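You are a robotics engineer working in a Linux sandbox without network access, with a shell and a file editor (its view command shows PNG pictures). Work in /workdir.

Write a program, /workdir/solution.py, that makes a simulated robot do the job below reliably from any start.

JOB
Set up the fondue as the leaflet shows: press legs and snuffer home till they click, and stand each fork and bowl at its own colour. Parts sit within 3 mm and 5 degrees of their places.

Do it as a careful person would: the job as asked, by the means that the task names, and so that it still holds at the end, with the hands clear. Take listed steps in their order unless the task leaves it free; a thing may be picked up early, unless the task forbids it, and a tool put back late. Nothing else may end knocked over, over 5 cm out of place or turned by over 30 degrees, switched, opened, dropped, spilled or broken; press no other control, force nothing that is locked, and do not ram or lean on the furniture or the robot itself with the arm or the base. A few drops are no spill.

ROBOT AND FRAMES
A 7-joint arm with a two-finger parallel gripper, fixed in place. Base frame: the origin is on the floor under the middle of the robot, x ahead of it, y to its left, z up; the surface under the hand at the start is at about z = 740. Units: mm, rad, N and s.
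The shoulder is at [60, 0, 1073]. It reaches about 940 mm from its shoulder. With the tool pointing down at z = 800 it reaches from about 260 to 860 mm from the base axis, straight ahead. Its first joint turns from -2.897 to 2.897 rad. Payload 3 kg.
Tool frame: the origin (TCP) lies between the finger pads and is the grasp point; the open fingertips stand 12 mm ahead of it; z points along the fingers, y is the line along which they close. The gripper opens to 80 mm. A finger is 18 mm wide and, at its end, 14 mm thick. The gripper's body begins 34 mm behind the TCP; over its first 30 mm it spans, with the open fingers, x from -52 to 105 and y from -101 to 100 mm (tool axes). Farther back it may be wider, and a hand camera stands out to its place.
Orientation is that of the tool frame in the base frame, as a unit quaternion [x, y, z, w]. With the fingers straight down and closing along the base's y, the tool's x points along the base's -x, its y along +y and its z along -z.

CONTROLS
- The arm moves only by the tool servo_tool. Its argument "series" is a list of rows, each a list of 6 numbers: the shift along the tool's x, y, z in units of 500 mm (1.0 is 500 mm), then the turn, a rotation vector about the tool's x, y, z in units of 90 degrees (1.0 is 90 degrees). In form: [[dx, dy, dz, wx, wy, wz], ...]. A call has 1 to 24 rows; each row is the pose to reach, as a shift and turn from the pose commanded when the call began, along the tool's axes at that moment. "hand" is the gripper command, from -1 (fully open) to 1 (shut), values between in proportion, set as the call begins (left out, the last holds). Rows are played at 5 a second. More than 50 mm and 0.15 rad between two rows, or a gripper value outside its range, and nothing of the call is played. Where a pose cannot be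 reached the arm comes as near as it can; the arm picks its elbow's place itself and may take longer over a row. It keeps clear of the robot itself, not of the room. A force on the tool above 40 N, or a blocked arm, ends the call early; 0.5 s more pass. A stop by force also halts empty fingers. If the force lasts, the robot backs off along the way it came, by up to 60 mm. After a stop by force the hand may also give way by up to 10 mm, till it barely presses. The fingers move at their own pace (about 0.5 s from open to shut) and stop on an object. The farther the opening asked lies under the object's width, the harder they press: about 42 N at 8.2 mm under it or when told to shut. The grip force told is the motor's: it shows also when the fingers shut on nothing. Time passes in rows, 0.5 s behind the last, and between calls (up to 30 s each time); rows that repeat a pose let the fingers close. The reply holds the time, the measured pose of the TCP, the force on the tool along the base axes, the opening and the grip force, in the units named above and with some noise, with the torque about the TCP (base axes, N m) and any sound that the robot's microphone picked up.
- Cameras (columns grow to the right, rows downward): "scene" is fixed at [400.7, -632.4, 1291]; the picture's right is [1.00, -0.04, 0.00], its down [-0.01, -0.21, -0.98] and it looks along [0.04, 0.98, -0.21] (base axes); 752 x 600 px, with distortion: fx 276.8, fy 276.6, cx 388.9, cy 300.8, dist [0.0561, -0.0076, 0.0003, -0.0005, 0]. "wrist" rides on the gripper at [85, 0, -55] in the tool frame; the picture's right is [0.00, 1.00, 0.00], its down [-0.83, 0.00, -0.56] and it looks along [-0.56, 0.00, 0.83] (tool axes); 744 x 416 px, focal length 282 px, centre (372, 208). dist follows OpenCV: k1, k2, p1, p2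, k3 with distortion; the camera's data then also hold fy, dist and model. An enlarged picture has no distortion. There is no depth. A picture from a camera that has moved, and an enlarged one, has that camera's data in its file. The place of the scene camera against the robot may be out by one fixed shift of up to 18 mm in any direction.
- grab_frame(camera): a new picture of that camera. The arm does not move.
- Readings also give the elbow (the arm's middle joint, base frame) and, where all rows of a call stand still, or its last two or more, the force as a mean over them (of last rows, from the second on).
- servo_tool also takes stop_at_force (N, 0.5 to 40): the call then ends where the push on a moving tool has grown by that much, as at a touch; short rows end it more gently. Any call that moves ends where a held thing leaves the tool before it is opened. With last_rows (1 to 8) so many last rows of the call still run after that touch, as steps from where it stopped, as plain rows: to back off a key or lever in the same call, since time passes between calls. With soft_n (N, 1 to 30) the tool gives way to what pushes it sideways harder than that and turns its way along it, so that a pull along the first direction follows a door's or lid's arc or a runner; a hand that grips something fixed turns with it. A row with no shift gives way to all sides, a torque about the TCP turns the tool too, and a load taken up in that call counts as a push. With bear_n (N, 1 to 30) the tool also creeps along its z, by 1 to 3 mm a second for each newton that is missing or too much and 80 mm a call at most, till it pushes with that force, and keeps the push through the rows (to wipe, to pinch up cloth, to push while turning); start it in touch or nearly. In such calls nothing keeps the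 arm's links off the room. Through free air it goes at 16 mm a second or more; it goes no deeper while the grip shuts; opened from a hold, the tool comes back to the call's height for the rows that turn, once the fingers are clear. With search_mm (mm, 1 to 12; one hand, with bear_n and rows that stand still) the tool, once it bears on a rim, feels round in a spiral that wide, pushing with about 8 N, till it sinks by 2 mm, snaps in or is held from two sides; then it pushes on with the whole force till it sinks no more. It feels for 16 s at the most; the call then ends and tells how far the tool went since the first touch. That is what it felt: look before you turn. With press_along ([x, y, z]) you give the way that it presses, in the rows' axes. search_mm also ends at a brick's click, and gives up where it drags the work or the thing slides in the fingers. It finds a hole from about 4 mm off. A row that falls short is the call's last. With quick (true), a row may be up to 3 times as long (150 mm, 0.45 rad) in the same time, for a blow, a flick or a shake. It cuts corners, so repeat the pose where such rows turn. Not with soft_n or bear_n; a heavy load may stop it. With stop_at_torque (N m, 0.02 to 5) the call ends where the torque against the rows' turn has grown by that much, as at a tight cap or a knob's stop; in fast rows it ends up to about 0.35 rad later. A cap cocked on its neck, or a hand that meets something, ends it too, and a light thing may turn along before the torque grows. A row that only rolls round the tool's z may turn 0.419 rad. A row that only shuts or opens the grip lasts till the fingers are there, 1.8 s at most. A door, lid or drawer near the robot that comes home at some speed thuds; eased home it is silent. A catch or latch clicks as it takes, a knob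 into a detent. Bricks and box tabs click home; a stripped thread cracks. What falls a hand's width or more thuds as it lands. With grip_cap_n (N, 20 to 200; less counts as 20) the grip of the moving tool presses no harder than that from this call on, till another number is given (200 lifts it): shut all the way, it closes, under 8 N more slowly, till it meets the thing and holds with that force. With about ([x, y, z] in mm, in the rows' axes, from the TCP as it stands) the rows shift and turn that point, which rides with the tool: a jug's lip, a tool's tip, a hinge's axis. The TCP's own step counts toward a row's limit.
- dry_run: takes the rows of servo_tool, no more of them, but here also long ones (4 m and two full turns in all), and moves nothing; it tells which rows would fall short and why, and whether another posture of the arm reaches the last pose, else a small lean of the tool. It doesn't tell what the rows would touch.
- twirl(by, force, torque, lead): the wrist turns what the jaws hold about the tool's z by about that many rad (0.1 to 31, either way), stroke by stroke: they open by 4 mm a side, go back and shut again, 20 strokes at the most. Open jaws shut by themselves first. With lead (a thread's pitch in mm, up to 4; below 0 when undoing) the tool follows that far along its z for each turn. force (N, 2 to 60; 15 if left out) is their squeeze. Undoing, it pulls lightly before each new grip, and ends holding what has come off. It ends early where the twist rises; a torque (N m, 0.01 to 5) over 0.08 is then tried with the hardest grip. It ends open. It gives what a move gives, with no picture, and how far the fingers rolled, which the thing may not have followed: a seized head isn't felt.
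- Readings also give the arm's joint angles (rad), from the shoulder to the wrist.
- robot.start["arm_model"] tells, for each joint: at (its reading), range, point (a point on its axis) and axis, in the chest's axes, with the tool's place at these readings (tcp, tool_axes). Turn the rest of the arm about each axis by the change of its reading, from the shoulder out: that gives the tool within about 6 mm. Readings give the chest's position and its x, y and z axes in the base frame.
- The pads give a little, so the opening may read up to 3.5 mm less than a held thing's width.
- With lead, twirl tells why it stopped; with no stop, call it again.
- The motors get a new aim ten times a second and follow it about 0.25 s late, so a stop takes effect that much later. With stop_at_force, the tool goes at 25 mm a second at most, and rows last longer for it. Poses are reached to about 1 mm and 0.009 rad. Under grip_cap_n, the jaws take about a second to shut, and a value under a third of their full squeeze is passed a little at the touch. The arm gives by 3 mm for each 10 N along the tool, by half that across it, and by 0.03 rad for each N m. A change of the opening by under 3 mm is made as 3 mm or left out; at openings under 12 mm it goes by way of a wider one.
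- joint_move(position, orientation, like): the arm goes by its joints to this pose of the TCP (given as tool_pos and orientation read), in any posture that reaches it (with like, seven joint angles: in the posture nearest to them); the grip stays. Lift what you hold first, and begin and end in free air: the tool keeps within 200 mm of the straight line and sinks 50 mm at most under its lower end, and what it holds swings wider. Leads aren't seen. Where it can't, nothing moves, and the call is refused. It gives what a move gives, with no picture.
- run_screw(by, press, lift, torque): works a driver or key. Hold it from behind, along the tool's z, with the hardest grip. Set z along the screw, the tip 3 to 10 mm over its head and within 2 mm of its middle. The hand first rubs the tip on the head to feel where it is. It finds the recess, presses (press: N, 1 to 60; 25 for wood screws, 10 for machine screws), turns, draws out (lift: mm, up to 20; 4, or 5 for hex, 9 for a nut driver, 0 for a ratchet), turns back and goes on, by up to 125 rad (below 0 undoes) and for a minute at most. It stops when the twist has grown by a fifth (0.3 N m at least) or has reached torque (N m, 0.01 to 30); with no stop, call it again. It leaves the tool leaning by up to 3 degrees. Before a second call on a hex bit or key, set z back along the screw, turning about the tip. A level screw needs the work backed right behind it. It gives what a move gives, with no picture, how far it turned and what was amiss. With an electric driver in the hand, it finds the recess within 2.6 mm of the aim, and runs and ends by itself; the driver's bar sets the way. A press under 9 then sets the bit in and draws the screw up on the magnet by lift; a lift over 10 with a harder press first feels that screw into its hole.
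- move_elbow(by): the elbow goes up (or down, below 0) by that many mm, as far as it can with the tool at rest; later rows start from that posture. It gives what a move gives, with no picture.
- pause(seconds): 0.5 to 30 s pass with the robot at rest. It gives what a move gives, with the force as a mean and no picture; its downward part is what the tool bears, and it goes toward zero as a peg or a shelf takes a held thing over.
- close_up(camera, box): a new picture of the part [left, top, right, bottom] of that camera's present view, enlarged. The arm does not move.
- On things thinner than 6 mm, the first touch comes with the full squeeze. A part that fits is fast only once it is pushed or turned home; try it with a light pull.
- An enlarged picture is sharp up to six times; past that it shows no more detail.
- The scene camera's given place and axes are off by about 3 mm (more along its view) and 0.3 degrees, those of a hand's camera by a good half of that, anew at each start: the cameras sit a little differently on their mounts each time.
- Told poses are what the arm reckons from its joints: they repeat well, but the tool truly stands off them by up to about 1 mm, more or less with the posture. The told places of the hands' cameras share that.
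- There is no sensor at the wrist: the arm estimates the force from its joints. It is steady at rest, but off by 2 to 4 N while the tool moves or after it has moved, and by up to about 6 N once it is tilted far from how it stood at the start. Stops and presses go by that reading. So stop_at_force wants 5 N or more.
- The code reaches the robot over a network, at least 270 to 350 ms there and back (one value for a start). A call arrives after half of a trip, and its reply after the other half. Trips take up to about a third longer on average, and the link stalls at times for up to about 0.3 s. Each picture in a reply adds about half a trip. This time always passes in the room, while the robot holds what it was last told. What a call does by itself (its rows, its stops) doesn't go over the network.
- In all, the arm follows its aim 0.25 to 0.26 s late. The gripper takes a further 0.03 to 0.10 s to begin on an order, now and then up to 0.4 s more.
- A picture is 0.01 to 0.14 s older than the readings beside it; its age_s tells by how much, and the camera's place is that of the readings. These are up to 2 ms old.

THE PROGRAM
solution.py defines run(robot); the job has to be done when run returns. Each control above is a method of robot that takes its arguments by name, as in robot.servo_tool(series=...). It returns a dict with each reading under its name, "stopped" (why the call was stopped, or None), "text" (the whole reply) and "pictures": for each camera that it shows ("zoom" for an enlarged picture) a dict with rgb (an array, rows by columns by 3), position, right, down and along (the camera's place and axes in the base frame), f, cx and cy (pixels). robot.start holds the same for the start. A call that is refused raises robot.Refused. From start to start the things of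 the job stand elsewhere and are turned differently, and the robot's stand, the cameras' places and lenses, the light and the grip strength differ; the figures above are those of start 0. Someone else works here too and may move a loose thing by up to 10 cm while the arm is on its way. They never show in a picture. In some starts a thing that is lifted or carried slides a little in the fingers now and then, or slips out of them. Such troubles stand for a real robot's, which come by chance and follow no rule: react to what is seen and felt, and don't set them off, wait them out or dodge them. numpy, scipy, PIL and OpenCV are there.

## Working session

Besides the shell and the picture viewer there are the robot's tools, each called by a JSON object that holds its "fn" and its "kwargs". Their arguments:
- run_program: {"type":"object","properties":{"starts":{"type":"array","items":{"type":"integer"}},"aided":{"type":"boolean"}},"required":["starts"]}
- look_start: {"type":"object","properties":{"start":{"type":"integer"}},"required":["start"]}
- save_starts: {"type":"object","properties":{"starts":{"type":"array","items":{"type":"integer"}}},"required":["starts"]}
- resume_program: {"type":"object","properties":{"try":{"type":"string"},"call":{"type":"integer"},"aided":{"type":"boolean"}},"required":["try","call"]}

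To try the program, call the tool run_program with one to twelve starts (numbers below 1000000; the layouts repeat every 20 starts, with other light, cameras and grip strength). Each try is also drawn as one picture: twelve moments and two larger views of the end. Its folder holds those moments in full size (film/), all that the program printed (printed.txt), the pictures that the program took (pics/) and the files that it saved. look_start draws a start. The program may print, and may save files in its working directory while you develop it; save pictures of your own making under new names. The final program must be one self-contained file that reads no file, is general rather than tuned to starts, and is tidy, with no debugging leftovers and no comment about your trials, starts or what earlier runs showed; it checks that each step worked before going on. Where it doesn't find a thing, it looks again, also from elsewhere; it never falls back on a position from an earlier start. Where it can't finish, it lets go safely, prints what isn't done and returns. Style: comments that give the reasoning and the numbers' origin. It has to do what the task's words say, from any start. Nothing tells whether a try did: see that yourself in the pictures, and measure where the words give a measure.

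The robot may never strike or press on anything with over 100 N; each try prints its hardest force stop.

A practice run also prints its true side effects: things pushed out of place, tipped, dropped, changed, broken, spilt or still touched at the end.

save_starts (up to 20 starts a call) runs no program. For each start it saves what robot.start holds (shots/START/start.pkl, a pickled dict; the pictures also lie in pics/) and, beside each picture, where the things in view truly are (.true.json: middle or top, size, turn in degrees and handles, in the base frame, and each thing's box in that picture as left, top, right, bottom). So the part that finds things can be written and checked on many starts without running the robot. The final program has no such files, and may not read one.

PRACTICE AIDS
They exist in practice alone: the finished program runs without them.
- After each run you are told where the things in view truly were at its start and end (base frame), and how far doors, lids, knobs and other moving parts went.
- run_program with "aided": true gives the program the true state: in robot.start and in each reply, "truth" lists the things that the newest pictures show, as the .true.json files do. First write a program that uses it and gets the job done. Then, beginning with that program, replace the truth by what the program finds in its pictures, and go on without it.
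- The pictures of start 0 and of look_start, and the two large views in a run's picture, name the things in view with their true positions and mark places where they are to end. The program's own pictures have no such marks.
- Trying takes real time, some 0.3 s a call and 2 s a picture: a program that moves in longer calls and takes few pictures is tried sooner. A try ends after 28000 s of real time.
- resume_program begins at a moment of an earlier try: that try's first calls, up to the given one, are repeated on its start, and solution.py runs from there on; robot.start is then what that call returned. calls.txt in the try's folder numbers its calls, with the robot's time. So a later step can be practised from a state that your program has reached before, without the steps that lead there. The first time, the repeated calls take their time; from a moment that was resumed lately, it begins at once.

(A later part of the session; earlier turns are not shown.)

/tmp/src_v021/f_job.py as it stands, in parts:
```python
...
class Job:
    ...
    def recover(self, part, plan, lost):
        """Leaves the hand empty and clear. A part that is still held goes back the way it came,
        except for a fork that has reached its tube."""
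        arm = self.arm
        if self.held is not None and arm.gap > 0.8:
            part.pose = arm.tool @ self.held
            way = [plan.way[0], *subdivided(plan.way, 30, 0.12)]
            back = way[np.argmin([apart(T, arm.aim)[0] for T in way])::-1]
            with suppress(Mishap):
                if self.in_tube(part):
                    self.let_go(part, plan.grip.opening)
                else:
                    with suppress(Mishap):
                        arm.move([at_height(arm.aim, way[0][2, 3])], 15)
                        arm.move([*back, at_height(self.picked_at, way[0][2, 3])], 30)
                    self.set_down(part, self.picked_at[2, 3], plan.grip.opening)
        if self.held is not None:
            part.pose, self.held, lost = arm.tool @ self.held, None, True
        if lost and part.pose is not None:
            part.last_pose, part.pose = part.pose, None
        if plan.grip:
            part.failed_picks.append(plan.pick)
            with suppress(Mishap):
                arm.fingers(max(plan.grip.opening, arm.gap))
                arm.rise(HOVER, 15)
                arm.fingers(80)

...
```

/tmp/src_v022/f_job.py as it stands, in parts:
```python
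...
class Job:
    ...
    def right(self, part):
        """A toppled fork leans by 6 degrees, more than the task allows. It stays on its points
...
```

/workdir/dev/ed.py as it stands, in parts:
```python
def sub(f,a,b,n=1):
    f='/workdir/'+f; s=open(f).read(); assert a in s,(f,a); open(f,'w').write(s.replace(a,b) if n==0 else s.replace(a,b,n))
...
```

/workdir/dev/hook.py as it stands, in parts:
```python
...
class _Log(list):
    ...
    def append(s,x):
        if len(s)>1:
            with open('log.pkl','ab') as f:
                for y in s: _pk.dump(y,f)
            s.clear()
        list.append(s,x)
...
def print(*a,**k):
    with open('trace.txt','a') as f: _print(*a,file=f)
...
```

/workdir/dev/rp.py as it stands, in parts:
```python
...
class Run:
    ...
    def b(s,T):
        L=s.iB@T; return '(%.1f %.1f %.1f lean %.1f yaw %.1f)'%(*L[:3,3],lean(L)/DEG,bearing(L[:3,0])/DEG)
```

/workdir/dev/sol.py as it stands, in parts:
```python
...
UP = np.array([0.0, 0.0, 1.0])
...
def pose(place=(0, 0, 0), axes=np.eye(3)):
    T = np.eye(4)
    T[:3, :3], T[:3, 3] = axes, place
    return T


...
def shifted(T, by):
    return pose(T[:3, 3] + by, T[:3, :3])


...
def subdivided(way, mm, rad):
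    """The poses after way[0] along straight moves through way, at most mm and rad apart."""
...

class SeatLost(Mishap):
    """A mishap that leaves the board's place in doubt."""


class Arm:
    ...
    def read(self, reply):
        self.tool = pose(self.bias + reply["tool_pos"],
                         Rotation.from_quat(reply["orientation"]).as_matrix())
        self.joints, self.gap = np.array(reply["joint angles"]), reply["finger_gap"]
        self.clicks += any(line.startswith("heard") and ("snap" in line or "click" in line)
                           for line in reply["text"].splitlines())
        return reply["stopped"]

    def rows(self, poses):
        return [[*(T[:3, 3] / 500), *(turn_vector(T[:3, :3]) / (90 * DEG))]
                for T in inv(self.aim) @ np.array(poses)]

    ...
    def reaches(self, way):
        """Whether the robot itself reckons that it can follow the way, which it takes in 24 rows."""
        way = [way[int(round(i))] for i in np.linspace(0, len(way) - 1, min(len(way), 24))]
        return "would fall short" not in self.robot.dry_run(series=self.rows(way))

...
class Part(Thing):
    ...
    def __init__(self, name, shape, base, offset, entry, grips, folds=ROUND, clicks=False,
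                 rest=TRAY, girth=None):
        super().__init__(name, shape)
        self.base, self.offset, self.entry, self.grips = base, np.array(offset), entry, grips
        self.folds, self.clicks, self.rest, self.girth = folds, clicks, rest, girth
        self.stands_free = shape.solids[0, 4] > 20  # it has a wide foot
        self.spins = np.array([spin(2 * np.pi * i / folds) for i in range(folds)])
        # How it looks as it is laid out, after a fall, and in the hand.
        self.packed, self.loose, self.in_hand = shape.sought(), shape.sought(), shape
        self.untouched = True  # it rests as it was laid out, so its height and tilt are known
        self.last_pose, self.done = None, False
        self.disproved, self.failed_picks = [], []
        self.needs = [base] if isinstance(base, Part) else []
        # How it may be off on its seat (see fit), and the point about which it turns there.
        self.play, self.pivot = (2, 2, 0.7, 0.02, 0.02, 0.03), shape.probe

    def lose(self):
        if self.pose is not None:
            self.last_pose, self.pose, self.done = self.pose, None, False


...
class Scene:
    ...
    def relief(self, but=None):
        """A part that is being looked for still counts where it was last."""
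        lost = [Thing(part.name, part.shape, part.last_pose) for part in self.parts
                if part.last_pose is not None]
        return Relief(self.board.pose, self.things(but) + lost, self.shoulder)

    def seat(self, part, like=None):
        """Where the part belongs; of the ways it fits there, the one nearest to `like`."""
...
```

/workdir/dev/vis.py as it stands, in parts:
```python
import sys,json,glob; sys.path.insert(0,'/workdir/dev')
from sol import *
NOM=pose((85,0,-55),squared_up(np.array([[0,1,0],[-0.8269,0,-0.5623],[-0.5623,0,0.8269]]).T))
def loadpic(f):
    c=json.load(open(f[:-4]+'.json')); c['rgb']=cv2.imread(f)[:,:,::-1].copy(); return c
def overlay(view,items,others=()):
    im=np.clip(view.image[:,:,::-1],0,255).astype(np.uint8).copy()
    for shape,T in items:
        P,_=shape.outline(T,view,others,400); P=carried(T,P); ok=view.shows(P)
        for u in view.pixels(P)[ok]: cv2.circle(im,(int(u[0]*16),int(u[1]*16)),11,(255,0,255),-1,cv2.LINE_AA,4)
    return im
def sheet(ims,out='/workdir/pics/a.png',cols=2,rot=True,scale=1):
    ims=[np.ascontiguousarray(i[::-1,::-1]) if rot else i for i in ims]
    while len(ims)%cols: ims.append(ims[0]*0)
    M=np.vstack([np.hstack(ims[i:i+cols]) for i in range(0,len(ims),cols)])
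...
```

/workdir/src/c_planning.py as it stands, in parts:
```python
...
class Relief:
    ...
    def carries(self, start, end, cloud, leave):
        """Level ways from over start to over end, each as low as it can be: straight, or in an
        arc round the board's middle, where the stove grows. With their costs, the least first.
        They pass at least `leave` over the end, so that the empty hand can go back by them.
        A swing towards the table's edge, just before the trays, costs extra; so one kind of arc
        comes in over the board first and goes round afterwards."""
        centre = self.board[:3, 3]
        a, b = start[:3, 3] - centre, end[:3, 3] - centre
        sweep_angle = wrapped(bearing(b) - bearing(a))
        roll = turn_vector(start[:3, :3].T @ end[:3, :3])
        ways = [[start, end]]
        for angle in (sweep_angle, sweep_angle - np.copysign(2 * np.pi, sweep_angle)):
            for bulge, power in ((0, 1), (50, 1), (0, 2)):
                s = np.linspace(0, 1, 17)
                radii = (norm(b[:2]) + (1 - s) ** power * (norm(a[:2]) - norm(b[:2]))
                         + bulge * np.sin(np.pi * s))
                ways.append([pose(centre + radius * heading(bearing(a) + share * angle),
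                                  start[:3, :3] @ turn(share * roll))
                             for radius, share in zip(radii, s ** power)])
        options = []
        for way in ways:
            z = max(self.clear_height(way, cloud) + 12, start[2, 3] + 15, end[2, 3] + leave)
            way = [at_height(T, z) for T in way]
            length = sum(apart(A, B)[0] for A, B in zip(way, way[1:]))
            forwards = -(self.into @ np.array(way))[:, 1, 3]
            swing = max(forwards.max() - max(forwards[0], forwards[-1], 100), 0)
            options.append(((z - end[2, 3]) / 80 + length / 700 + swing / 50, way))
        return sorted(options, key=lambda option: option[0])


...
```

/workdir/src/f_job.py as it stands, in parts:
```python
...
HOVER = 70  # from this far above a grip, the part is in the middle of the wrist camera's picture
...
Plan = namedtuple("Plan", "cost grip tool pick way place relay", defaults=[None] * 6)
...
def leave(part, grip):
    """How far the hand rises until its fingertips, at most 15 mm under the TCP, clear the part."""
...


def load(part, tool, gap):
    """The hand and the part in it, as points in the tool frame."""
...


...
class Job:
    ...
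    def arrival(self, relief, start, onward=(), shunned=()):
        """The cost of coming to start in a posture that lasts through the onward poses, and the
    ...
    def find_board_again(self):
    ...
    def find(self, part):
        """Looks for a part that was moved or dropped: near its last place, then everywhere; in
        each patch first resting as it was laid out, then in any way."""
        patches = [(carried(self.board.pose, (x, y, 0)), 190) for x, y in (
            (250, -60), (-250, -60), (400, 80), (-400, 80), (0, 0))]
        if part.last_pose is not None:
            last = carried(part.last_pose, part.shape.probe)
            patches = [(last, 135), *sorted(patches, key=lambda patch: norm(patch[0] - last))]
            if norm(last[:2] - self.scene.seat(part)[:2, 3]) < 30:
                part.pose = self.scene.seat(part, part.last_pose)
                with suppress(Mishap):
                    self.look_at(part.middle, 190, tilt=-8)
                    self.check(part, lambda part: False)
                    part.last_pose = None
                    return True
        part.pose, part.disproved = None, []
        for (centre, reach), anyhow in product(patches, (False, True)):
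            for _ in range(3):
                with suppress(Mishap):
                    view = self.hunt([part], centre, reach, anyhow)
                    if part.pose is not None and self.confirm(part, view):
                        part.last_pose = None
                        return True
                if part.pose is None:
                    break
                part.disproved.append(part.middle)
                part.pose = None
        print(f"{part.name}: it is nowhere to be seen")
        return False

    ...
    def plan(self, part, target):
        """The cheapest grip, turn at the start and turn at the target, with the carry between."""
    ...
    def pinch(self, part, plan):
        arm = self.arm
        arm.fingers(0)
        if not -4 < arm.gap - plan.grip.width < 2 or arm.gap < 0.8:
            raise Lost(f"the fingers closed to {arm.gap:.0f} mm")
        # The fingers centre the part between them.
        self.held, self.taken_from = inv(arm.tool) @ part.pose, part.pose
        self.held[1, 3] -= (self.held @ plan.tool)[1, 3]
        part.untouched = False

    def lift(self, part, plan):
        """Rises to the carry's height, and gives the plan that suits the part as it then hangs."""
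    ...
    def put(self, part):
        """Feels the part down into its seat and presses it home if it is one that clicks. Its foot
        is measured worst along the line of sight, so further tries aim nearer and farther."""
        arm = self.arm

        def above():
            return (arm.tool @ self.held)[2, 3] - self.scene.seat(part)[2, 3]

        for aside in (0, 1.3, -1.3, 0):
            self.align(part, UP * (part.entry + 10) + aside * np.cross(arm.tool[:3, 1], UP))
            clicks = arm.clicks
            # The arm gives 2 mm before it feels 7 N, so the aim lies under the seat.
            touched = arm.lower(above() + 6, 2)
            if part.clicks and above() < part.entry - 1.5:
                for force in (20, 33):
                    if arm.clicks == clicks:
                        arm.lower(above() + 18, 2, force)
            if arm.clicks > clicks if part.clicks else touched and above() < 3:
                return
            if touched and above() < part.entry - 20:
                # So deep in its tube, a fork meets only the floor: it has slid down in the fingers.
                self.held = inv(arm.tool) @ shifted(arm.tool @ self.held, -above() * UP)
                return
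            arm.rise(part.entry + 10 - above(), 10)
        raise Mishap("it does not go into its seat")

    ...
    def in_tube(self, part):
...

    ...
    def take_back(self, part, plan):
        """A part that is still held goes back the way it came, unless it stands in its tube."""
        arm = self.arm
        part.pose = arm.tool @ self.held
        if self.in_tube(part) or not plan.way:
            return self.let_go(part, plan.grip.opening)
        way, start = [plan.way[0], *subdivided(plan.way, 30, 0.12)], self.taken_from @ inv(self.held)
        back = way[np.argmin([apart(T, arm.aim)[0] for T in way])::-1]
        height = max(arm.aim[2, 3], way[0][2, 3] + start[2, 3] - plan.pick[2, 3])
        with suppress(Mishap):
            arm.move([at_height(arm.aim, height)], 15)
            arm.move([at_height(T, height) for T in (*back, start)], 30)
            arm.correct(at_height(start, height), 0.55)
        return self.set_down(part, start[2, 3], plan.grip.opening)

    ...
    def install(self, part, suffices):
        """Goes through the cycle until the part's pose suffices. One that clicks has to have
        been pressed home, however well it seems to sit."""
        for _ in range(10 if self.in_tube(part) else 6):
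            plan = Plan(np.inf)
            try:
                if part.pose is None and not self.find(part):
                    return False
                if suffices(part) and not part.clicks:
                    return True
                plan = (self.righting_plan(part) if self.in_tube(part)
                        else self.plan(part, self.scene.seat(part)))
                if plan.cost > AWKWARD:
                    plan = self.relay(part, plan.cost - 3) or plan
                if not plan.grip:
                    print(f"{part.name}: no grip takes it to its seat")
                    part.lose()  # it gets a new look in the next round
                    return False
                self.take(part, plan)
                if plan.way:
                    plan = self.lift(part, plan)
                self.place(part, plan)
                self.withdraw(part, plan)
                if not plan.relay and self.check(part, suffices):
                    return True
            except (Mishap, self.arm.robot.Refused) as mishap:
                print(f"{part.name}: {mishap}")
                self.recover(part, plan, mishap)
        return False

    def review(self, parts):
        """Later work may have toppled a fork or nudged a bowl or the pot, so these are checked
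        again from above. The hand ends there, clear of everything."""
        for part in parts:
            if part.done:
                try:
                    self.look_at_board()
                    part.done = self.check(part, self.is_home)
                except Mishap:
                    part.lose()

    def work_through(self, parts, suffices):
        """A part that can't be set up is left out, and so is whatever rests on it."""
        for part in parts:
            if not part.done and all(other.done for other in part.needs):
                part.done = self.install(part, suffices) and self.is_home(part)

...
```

```bash
cd /workdir; cat > /tmp/q.py <<'E'
from rp import *
import re,sys
def setup(d,k):
    r=Run(d); j=r.job; txt=open(d+'/trace.txt').read()
    for p in r.P[:14+k]: p.pose=r.scene.seat(p); p.done=True
    for p in r.P[14+k:]:
        m=re.search(r'\[(\d+) \S+ PLAN %s \((\S+) (\S+) (\S+)'%p.name,txt); p.pose=r.B@pose([float(x) for x in m.groups()[1:]])
        if p is r.P[14+k]: n=int(m[1])
    e=[x[2] for x in r.log[:n+1] if 'joint angles' in x[2]][-1]; j.arm.read(e); j.arm.aim=j.arm.tool
    return r,j
if __name__=='__main__':
  for d in sorted(glob.glob('/workdir/runs/030*'))[:6]:
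    for k in range(3):
        r,j=setup(d,k); p=r.P[14+k]; t=time.time(); pl=j.plan(p,r.scene.seat(p))
        W=(r.iB@np.array(pl.way))[:,:3,3]
        print(d[-7:],p.name,'%.1fs cost %.2f grip %.1f'%(time.time()-t,pl.cost,pl.grip.cost),r.b(pl.pick),r.b(pl.way[-1]),len(W),'miny %.0f'%W[:,1].min(),W[len(W)//2].round())
        if k==0:
            rel=r.scene.relief(p)
            for eff,way in rel.carries(pl.pick,pl.place,load(p,pl.grip.tool,pl.grip.width),leave(p,pl.grip)):
                W=(r.iB@np.array(way))[:,:3,3]
                print('      eff %.2f'%eff,W[len(W)//2].round(),'arr %.2f'%j.arrival(rel,shifted(pl.pick,UP*HOVER),[pl.pick,*way,pl.place])[0])
E
cp /tmp/q.py dev/t_bowls.py; cd dev; python3 t_bowls.py
```

```text
start24 green bowl 2.2s cost 4.60 grip 0.5 (-220.6 61.6 32.2 lean 150.0 yaw -127.5) (71.3 -83.6 214.5 lean 150.0 yaw -37.5) 2 miny -84 [ 71. -84. 214.]
      eff 2.04 [ -91. -143.   81.] arr 3.49
      eff 2.53 [ 71. -84. 214.] arr 0.39
      eff 2.86 [-131.  -50.  214.] arr 2.99
      eff 3.07 [-118. -185.   81.] arr 3.73
      eff 3.50 [-50. 131. 270.] arr 0.00
      eff 3.67 [ 91. 143. 270.] arr 0.00
      eff 3.93 [118. 185. 275.] arr 0.00
start24 yellow bowl 1.8s cost 4.08 grip 0.5 (-216.6 -39.0 31.9 lean 150.0 yaw -127.5) (-1.5 -109.7 81.0 lean 150.0 yaw -112.5) 17 miny -130 [-107. -126.   81.]
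start24 red bowl 1.4s cost 2.02 grip 0.5 (-214.2 -138.0 32.3 lean 150.0 yaw -97.5) (-71.6 -83.2 81.0 lean 150.0 yaw -150.0) 2 miny -138 [-72. -83.  81.]
start30 green bowl 1.8s cost 4.57 grip 0.5 (-220.0 71.1 33.1 lean 150.0 yaw -127.5) (71.3 -83.6 214.5 lean 150.0 yaw -37.5) 2 miny -84 [ 71. -84. 214.]
      eff 2.05 [ -95. -142.   81.] arr 3.41
      eff 2.54 [ 71. -84. 214.] arr 0.35
      eff 2.86 [-132.  -46.  214.] arr 2.69
      eff 3.08 [-122. -183.   81.] arr 3.52
      eff 3.49 [-46. 132. 270.] arr 0.35
      eff 3.67 [ 95. 142. 270.] arr 0.35
      eff 4.00 [122. 183. 281.] arr 0.46
start30 yellow bowl 1.0s cost 3.68 grip 0.5 (-214.6 -30.5 32.4 lean 150.0 yaw -127.5) (-1.5 -109.7 81.0 lean 150.0 yaw -112.5) 17 miny -129 [-108. -123.   81.]
start30 red bowl 4.5s cost 3.97 grip 0.5 (-208.1 -128.5 32.9 lean 150.0 yaw -97.5) (-71.6 -83.2 81.0 lean 150.0 yaw -150.0) 2 miny -128 [-72. -83.  81.]
start36 green bowl 1.8s cost 4.74 grip 0.5 (-227.0 74.8 32.3 lean 150.0 yaw -127.5) (71.3 -83.6 214.5 lean 150.0 yaw -37.5) 2 miny -84 [ 71. -84. 214.]
      eff 2.13 [ -97. -145.   81.] arr 3.45
      eff 2.55 [ 71. -84. 214.] arr 0.51
      eff 2.88 [-135.  -46.  214.] arr 2.67
      eff 3.15 [-125. -186.   81.] arr 3.73
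      eff 3.50 [-46. 135. 270.] arr 0.00
      eff 3.69 [ 97. 145. 270.] arr 0.00
      eff 4.18 [125. 186. 294.] arr 0.12
start36 yellow bowl 2.1s cost 4.18 grip 0.5 (-225.2 -24.9 32.1 lean 150.0 yaw -127.5) (-1.5 -109.7 81.0 lean 150.0 yaw -112.5) 17 miny -131 [-113. -124.   81.]
start36 red bowl 1.4s cost 1.97 grip 0.5 (-216.6 -125.0 33.0 lean 150.0 yaw -105.0) (-71.6 -83.2 81.0 lean 150.0 yaw -150.0) 2 miny -125 [-72. -83.  81.]
start41 green bowl 4.6s cost 7.42 grip 0.5 (-214.7 59.7 33.0 lean 150.0 yaw -127.5) (71.3 -83.6 214.5 lean 150.0 yaw -37.5) 17 miny -112 [-129.  -49.  214.]
      eff 1.98 [ -90. -140.   81.] arr 8.72
      eff 2.53 [ 71. -84. 214.] arr 8.84
      eff 2.84 [-129.  -49.  214.] arr 2.89
      eff 3.01 [-116. -182.   81.] arr 8.72
      eff 3.49 [-49. 129. 270.] arr 1.78
      eff 3.66 [ 90. 140. 270.] arr 1.63
      eff 3.76 [116. 182. 263.] arr 1.55
start41 yellow bowl 3.7s cost 5.32 grip 1.5 (-218.0 -36.0 32.8 lean 134.0 yaw -7.5) (-2.0 -109.5 81.0 lean 134.0 yaw 60.0) 17 miny -130 [-108. -125.   81.]
start41 red bowl 7.6s cost 4.16 grip 1.5 (-218.9 -139.2 33.1 lean 134.0 yaw 37.5) (-71.3 -83.6 81.0 lean 134.0 yaw 37.5) 2 miny -139 [-71. -84.  81.]
start42 green bowl 4.1s cost 6.45 grip 0.5 (-219.4 82.0 32.8 lean 150.0 yaw -127.5) (71.3 -83.6 269.5 lean 150.0 yaw -37.5) 2 miny -84 [ 71. -84. 270.]
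      eff 2.08 [ -99. -141.   81.] arr 8.14
      eff 2.87 [-135.  -42.  214.] arr 2.28
      eff 3.10 [-127. -182.   81.] arr 3.90
      eff 3.23 [ 71. -84. 270.] arr 1.54
      eff 3.49 [-42. 135. 270.] arr 1.37
      eff 3.67 [ 99. 141. 270.] arr 1.36
      eff 4.08 [127. 182. 288.] arr 1.36
start42 yellow bowl 3.0s cost 4.84 grip 0.5 (-218.3 -17.0 32.8 lean 150.0 yaw -127.5) (-1.5 -109.7 81.0 lean 150.0 yaw -112.5) 17 miny -128 [-112. -120.   81.]
start42 red bowl 1.3s cost 2.44 grip 0.5 (-218.2 -116.0 34.1 lean 150.0 yaw -127.5) (-71.6 -83.2 81.0 lean 150.0 yaw -150.0) 2 miny -116 [-72. -83.  81.]
start43 green bowl 3.9s cost 6.17 grip 0.5 (-215.7 71.8 32.0 lean 150.0 yaw -127.5) (69.2 -85.1 269.5 lean 150.0 yaw -75.0) 2 miny -85 [ 69. -85. 270.]
      eff 2.00 [ -96. -139.   81.] arr 8.55
      eff 2.84 [-132.  -44.  214.] arr 3.40
      eff 3.02 [-124. -180.   81.] arr 8.63
      eff 3.22 [ 69. -85. 270.] arr 1.47
      eff 3.49 [-44. 132. 270.] arr 2.14
      eff 3.66 [ 96. 139. 270.] arr 1.83
      eff 3.92 [124. 180. 275.] arr 1.75
start43 yellow bowl 5.6s cost 6.02 grip 1.5 (-212.2 -25.9 32.2 lean 134.0 yaw -7.5) (-2.0 -109.5 81.0 lean 134.0 yaw 60.0) 17 miny -127 [-108. -120.   81.]
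start43 red bowl 5.2s cost 4.72 grip 1.5 (-210.2 -126.5 32.7 lean 134.0 yaw 37.5) (-71.3 -83.6 81.0 lean 134.0 yaw 37.5) 2 miny -127 [-71. -84.  81.]
```

```bash
cd /workdir; sed -i 's/((0, 1), (50, 1), (0, 2))/((0, 1), (50, 1), (0, 1.5))/' src/c_planning.py; dev/build.sh dev; cd dev; python3 t_bowls.py | grep -v "  eff" | cut -c1-200
```

```text
2120 solution.py
start24 green bowl 2.3s cost 4.60 grip 0.5 (-220.6 61.6 32.2 lean 150.0 yaw -127.5) (71.3 -83.6 214.5 lean 150.0 yaw -37.5) 2 miny -84 [ 71. -84. 214.]
start24 yellow bowl 1.4s cost 3.65 grip 0.5 (-216.6 -39.0 31.9 lean 150.0 yaw -127.5) (-1.5 -109.7 81.0 lean 150.0 yaw -112.5) 17 miny -111 [-117.  -92.   81.]
start24 red bowl 1.3s cost 2.02 grip 0.5 (-214.2 -138.0 32.3 lean 150.0 yaw -97.5) (-71.6 -83.2 81.0 lean 150.0 yaw -150.0) 2 miny -138 [-72. -83.  81.]
start30 green bowl 1.8s cost 4.57 grip 0.5 (-220.0 71.1 33.1 lean 150.0 yaw -127.5) (71.3 -83.6 214.5 lean 150.0 yaw -37.5) 2 miny -84 [ 71. -84. 214.]
start30 yellow bowl 1.1s cost 3.29 grip 0.5 (-214.6 -30.5 32.4 lean 150.0 yaw -127.5) (-1.5 -109.7 81.0 lean 150.0 yaw -112.5) 17 miny -110 [-118.  -88.   81.]
start30 red bowl 4.6s cost 3.97 grip 0.5 (-208.1 -128.5 32.9 lean 150.0 yaw -97.5) (-71.6 -83.2 81.0 lean 150.0 yaw -150.0) 2 miny -128 [-72. -83.  81.]
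start36 green bowl 2.0s cost 4.74 grip 0.5 (-227.0 74.8 32.3 lean 150.0 yaw -127.5) (71.3 -83.6 214.5 lean 150.0 yaw -37.5) 2 miny -84 [ 71. -84. 214.]
start36 yellow bowl 2.3s cost 4.18 grip 0.5 (-225.2 -24.9 32.1 lean 150.0 yaw -127.5) (-1.5 -109.7 81.0 lean 150.0 yaw -112.5) 17 miny -131 [-113. -124.   81.]
start36 red bowl 1.4s cost 1.97 grip 0.5 (-216.6 -125.0 33.0 lean 150.0 yaw -105.0) (-71.6 -83.2 81.0 lean 150.0 yaw -150.0) 2 miny -125 [-72. -83.  81.]
start41 green bowl 5.1s cost 7.80 grip 0.5 (-214.7 59.7 33.0 lean 150.0 yaw -127.5) (71.3 -83.6 214.5 lean 150.0 yaw -37.5) 17 miny -122 [-121.  -88.  214.]
start41 yellow bowl 3.8s cost 5.32 grip 1.5 (-218.0 -36.0 32.8 lean 134.0 yaw -7.5) (-2.0 -109.5 81.0 lean 134.0 yaw 60.0) 17 miny -130 [-108. -125.   81.]
start41 red bowl 7.9s cost 4.16 grip 1.5 (-218.9 -139.2 33.1 lean 134.0 yaw 37.5) (-71.3 -83.6 81.0 lean 134.0 yaw 37.5) 2 miny -139 [-71. -84.  81.]
start42 green bowl 4.1s cost 6.45 grip 0.5 (-219.4 82.0 32.8 lean 150.0 yaw -127.5) (71.3 -83.6 269.5 lean 150.0 yaw -37.5) 2 miny -84 [ 71. -84. 270.]
start42 yellow bowl 3.0s cost 4.84 grip 0.5 (-218.3 -17.0 32.8 lean 150.0 yaw -127.5) (-1.5 -109.7 81.0 lean 150.0 yaw -112.5) 17 miny -128 [-112. -120.   81.]
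start42 red bowl 1.4s cost 2.44 grip 0.5 (-218.2 -116.0 34.1 lean 150.0 yaw -127.5) (-71.6 -83.2 81.0 lean 150.0 yaw -150.0) 2 miny -116 [-72. -83.  81.]
start43 green bowl 3.6s cost 6.17 grip 0.5 (-215.7 71.8 32.0 lean 150.0 yaw -127.5) (69.2 -85.1 269.5 lean 150.0 yaw -75.0) 2 miny -85 [ 69. -85. 270.]
start43 yellow bowl 6.1s cost 6.02 grip 1.5 (-212.2 -25.9 32.2 lean 134.0 yaw -7.5) (-2.0 -109.5 81.0 lean 134.0 yaw 60.0) 17 miny -127 [-108. -120.   81.]
start43 red bowl 5.1s cost 4.72 grip 1.5 (-210.2 -126.5 32.7 lean 134.0 yaw 37.5) (-71.3 -83.6 81.0 lean 134.0 yaw 37.5) 2 miny -127 [-71. -84.  81.]
```

```bash
cd /workdir; sed -n 1,95p src/a_shapes.py; cat dev/build.sh; awk 'length>100 {print FILENAME": "FNR": "length}' src/*.py; python3 -m pyflakes dev/sol.py 2>&1 | head; python3 - <<'E'
import re,ast
s=''.join(open(f'/workdir/src/{n}.py').read() for n in ('a_shapes','b_vision','c_planning','d_arm','e_scene','f_job'))
t=ast.parse(s)
names=set()
for n in ast.walk(t):
    if isinstance(n,(ast.FunctionDef,ast.ClassDef)): names.add(n.name)
    if isinstance(n,ast.Attribute) and isinstance(n.ctx,ast.Store): names.add(n.attr)
    if isinstance(n,ast.Name) and isinstance(n.ctx,ast.Store): names.add(n.id)
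    if isinstance(n,ast.arg): names.add(n.arg)
    if isinstance(n,ast.alias): names.add((n.asname or n.name))
print([n for n in names if len(re.findall(r'\b%s\b'%re.escape(n),s))<2])
E
```

```text
"""Sets up the fondue set as its leaflet shows.

The leaflet's order is: board (it lies ready), burner, snuffer, four legs, ring, pot, six forks,
three bowls. Every part goes through the same cycle: find it, plan a grasp and a low carry, take
it, see how it sits in the fingers, bring it over its seat, feel it home, let go, and look whether
it sits right. A part that slips out or sits wrong is found again and goes through the cycle anew.

Things are found by laying their known outlines over the edges in the wrist camera's pictures.
Poses are 4 x 4 matrices in the base frame; lengths are mm, angles rad, forces N.
"""
from collections import namedtuple
from contextlib import suppress
from copy import copy
from itertools import product

import cv2
import numpy as np
from numpy.linalg import inv, norm
from scipy.optimize import least_squares, linear_sum_assignment
from scipy.spatial.transform import Rotation

DEG = np.pi / 180
UP = np.array([0.0, 0.0, 1.0])


# ---------------------------------------------------------------------------------------------
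# Poses
# ---------------------------------------------------------------------------------------------

def pose(place=(0, 0, 0), axes=np.eye(3)):
    T = np.eye(4)
    T[:3, :3], T[:3, 3] = axes, place
    return T


def turn(vector):
    return cv2.Rodrigues(np.array(vector, float))[0]


def spin(angle, place=(0, 0, 0)):
    return pose(place, turn(UP * angle))


def turn_vector(axes):
    return Rotation.from_matrix(axes).as_rotvec()


def squared_up(axes):
    u, _, v = np.linalg.svd(axes)
    return u @ v


def carried(T, points):
    """The points moved by a pose, or by each of a stack of poses."""
    place = T[:3, 3] if T.ndim == 2 else T[:, None, :3, 3]
    return np.asarray(points, float) @ np.swapaxes(T[..., :3, :3], -1, -2) + place


def stacked(places, turn_vectors=None):
    T = np.tile(np.eye(4), (len(places), 1, 1))
    T[:, :3, 3] = places
    if turn_vectors is not None:
        T[:, :3, :3] = Rotation.from_rotvec(turn_vectors).as_matrix()
    return T


def shifted(T, by):
    return pose(T[:3, 3] + by, T[:3, :3])


def at_height(T, z):
    return shifted(T, UP * (z - T[2, 3]))


def unit(v):
    return v / (norm(v, axis=-1, keepdims=True) + 1e-12)


def heading(angle):
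    return np.array([np.cos(angle), np.sin(angle), 0.0])


def bearing(v):
    return np.arctan2(v[1], v[0])


def wrapped(angle, period=2 * np.pi):
    return (angle + period / 2) % period - period / 2


def lean(T):
    """Angle between the pose's z axis and the vertical."""
    return np.arctan2(norm(T[:2, 2]), T[2, 2])


#!/bin/bash
# build.sh [dev]: concatenates src/*.py; with "dev" the recorder is appended
cd /workdir; cat src/*.py > dev/sol.py; cp dev/sol.py solution.py
if [ "$1" = dev ]; then cat dev/hook.py >> solution.py; fi
python3 -m py_compile solution.py && wc -l solution.py
src/d_arm.py: 93: 101
src/f_job.py: 659: 101
python3.13: No module named pyflakes
[]
```

```bash
cd /workdir; python3 - <<'E'
import re,glob,collections,numpy as np
R=collections.defaultdict(list)
for f in glob.glob('runs/030*/trace.txt')+glob.glob('runs/028*/trace.txt'):
    L=open(f).read().split('\n')
    for i,l in enumerate(L[:-1]):
        m=re.search(r'see (.*?) v\d+ \((\S+) .* score (\S+)',l)
        if m:
            k=re.sub(r' \d|(white|purple|yellow|green|blue|red) ','',m[1])
            ctx='seat' if 'at seat' in L[i+1] else 'tray' if abs(float(m[2]))>150 else 'base'
            R[k,ctx].append(float(m[3]))
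        m=re.search(r'held (.*?) v\d+ .* score (\S+)',l)
        if m: R[re.sub(r' \d|(white|purple|yellow|green|blue|red) ','',m[1]),'heldW' if 'WHOLE' in l else 'held'].append(float(m[2]))
for k in sorted(R): print(k,len(R[k]),np.sort(R[k])[:5],np.percentile(R[k],[5,50]).round(2))
E
```

```text
('board', 'base') 4710 [0.28 0.34 0.37 0.4  0.41] [0.72 0.82]
('board', 'tray') 66 [0.07 0.08 0.12 0.12 0.12] [0.12 0.72]
('bowl', 'held') 81 [0.26 0.28 0.28 0.31 0.32] [0.32 0.82]
('bowl', 'heldW') 35 [0.6  0.66 0.73 0.75 0.75] [0.71 0.87]
('bowl', 'seat') 170 [0.24 0.3  0.33 0.33 0.34] [0.38 0.9 ]
('bowl', 'tray') 187 [0.01 0.15 0.18 0.19 0.21] [0.25 0.87]
('burner', 'base') 23 [0.75 0.78 0.81 0.81 0.81] [0.78 0.85]
('burner', 'held') 23 [0.32 0.43 0.43 0.53 0.53] [0.43 0.71]
('burner', 'heldW') 12 [0.59 0.61 0.62 0.64 0.66] [0.6  0.66]
('burner', 'seat') 22 [0.9  0.9  0.91 0.92 0.92] [0.9  0.93]
('burner', 'tray') 65 [0.24 0.25 0.25 0.27 0.27] [0.27 0.78]
('fork', 'base') 1000 [0.41 0.41 0.42 0.43 0.44] [0.62 0.74]
('fork', 'held') 183 [0.28 0.33 0.39 0.39 0.48] [0.63 0.72]
('fork', 'heldW') 73 [0.49 0.53 0.54 0.57 0.57] [0.57 0.64]
('fork', 'seat') 2985 [0.1  0.12 0.14 0.22 0.23] [0.63 0.75]
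('fork', 'tray') 279 [0.33 0.38 0.44 0.46 0.46] [0.49 0.66]
('leg', 'base') 9 [0.05 0.06 0.08 0.14 0.18] [0.05 0.18]
('leg', 'held') 95 [0.41 0.42 0.42 0.44 0.45] [0.46 0.58]
('leg', 'heldW') 56 [0.36 0.39 0.39 0.42 0.48] [0.41 0.62]
('leg', 'seat') 84 [0.49 0.54 0.55 0.56 0.56] [0.56 0.69]
('leg', 'tray') 295 [ 0.   -0.    0.02  0.04  0.05] [0.12 0.48]
('pot', 'held') 19 [0.77 0.77 0.8  0.8  0.81] [0.77 0.83]
('pot', 'heldW') 12 [0.8  0.82 0.85 0.86 0.86] [0.81 0.86]
('pot', 'seat') 41 [0.82 0.83 0.84 0.85 0.85] [0.84 0.88]
('pot', 'tray') 45 [0.72 0.79 0.8  0.82 0.82] [0.8  0.87]
('ring', 'base') 19 [0.61 0.62 0.63 0.64 0.64] [0.62 0.73]
('ring', 'held') 19 [0.65 0.67 0.67 0.7  0.71] [0.67 0.73]
('ring', 'heldW') 12 [0.7  0.71 0.73 0.74 0.74] [0.71 0.78]
('ring', 'seat') 18 [0.57 0.61 0.62 0.63 0.63] [0.6  0.68]
('ring', 'tray') 39 [0.49 0.49 0.49 0.51 0.51] [0.49 0.6 ]
('snuffer', 'held') 23 [0.64 0.66 0.68 0.7  0.73] [0.66 0.78]
('snuffer', 'heldW') 12 [0.64 0.64 0.67 0.69 0.7 ] [0.64 0.72]
('snuffer', 'seat') 22 [0.69 0.71 0.71 0.72 0.72] [0.71 0.76]
('snuffer', 'tray') 45 [0.43 0.49 0.49 0.53 0.54] [0.5  0.63]
```

```bash
cd /workdir; dev/x <<'E'
from ed import *
sub(E,'''        self.last_pose, self.done = None, False
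''','''        self.last_pose, self.clicked, self.done = None, False, False
''')
sub(F,'''        part.untouched = False

    def lift''','''        part.untouched = part.clicked = False

    def lift''')
sub(F,'''            if arm.clicks > clicks if part.clicks else touched and above() < 3:
                return
''','''            part.clicked = arm.clicks > clicks
            if part.clicked if part.clicks else touched and above() < 3:
                return
''')
sub(F,'''            with suppress(Mishap):
                self.find_board_again()

''','''            with suppress(Mishap):
                self.find_board_again()
            self.review([other for other in part.needs if other is part.base])

''')
sub(F,'''        """Goes through the cycle until the part's pose suffices. One that clicks has to have
        been pressed home, however well it seems to sit."""
        for _ in range(10 if self.in_tube(part) else 6):
            plan = Plan(np.inf)
            try:
                if part.pose is None and not self.find(part):
                    return False
                if suffices(part) and not part.clicks:
                    return True
''','''        """Goes through the cycle until the part's pose suffices. One that clicks has to have been
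        heard, however well it seems to sit. One whose support isn't set up is left out."""
        for _ in range(10 if self.in_tube(part) else 6):
            plan = Plan(np.inf)
            try:
                if not all(other.done for other in part.needs):
                    return False
                if part.pose is None and not self.find(part):
                    return False
                if suffices(part) and (part.clicked or not part.clicks):
                    return True
''')
sub(F,'''        """A part that can't be set up is left out, and so is whatever rests on it."""
        for part in parts:
            if not part.done and all(other.done for other in part.needs):
''','''        for part in parts:
            if not part.done:
''')
sub(F,'''        """Later work may have toppled a fork or nudged a bowl or the pot, so these are checked
        again from above. The hand ends there, clear of everything."""''','''        """Later work may have toppled a fork or nudged another part, so they are checked again
        from above. The hand ends there, clear of everything."""''')
sub(F,'''                except Mishap:
                    part.lose()
''','''                except (Mishap, self.arm.robot.Refused):
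                    part.lose()
''')
sub(F,'''        way, start = [plan.way[0], *subdivided(plan.way, 30, 0.12)], self.taken_from @ inv(self.held)
''','''        way = [plan.way[0], *subdivided(plan.way, 30, 0.12)]
        start = self.taken_from @ inv(self.held)
''')
sub(D,'"""Whether the robot itself reckons that it can follow the way, which it takes in 24 rows."""','"""Whether the robot itself reckons that it can follow the way, cut down to 24 rows."""')
sub(D,'''class SeatLost(Mishap):
    """A mishap that leaves the board's place in doubt."""''','''class SeatLost(Mishap):
    """A mishap that leaves the place of the part's seat in doubt."""''')
sub(A,'''it sits right. A part that slips out or sits wrong is found again and goes through the cycle anew.
''','''it sits right. A part that has been moved, slips out or sits wrong is found again and goes through
the cycle anew. A fork that rests on its tube's rim leans by more than the task allows, so each is
then taken by its end and stood on its points.
''')
E
dev/build.sh dev; awk 'length>100 {print FILENAME": "FNR": "length}' src/*.py; grep -n "review" src/f_job.py
```

```text
2126 solution.py
690:            self.review([other for other in part.needs if other is part.base])
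739:    def review(self, parts):
766:                    self.review(forks)
769:            self.review([*bowls, *forks, stove[-1]])
```

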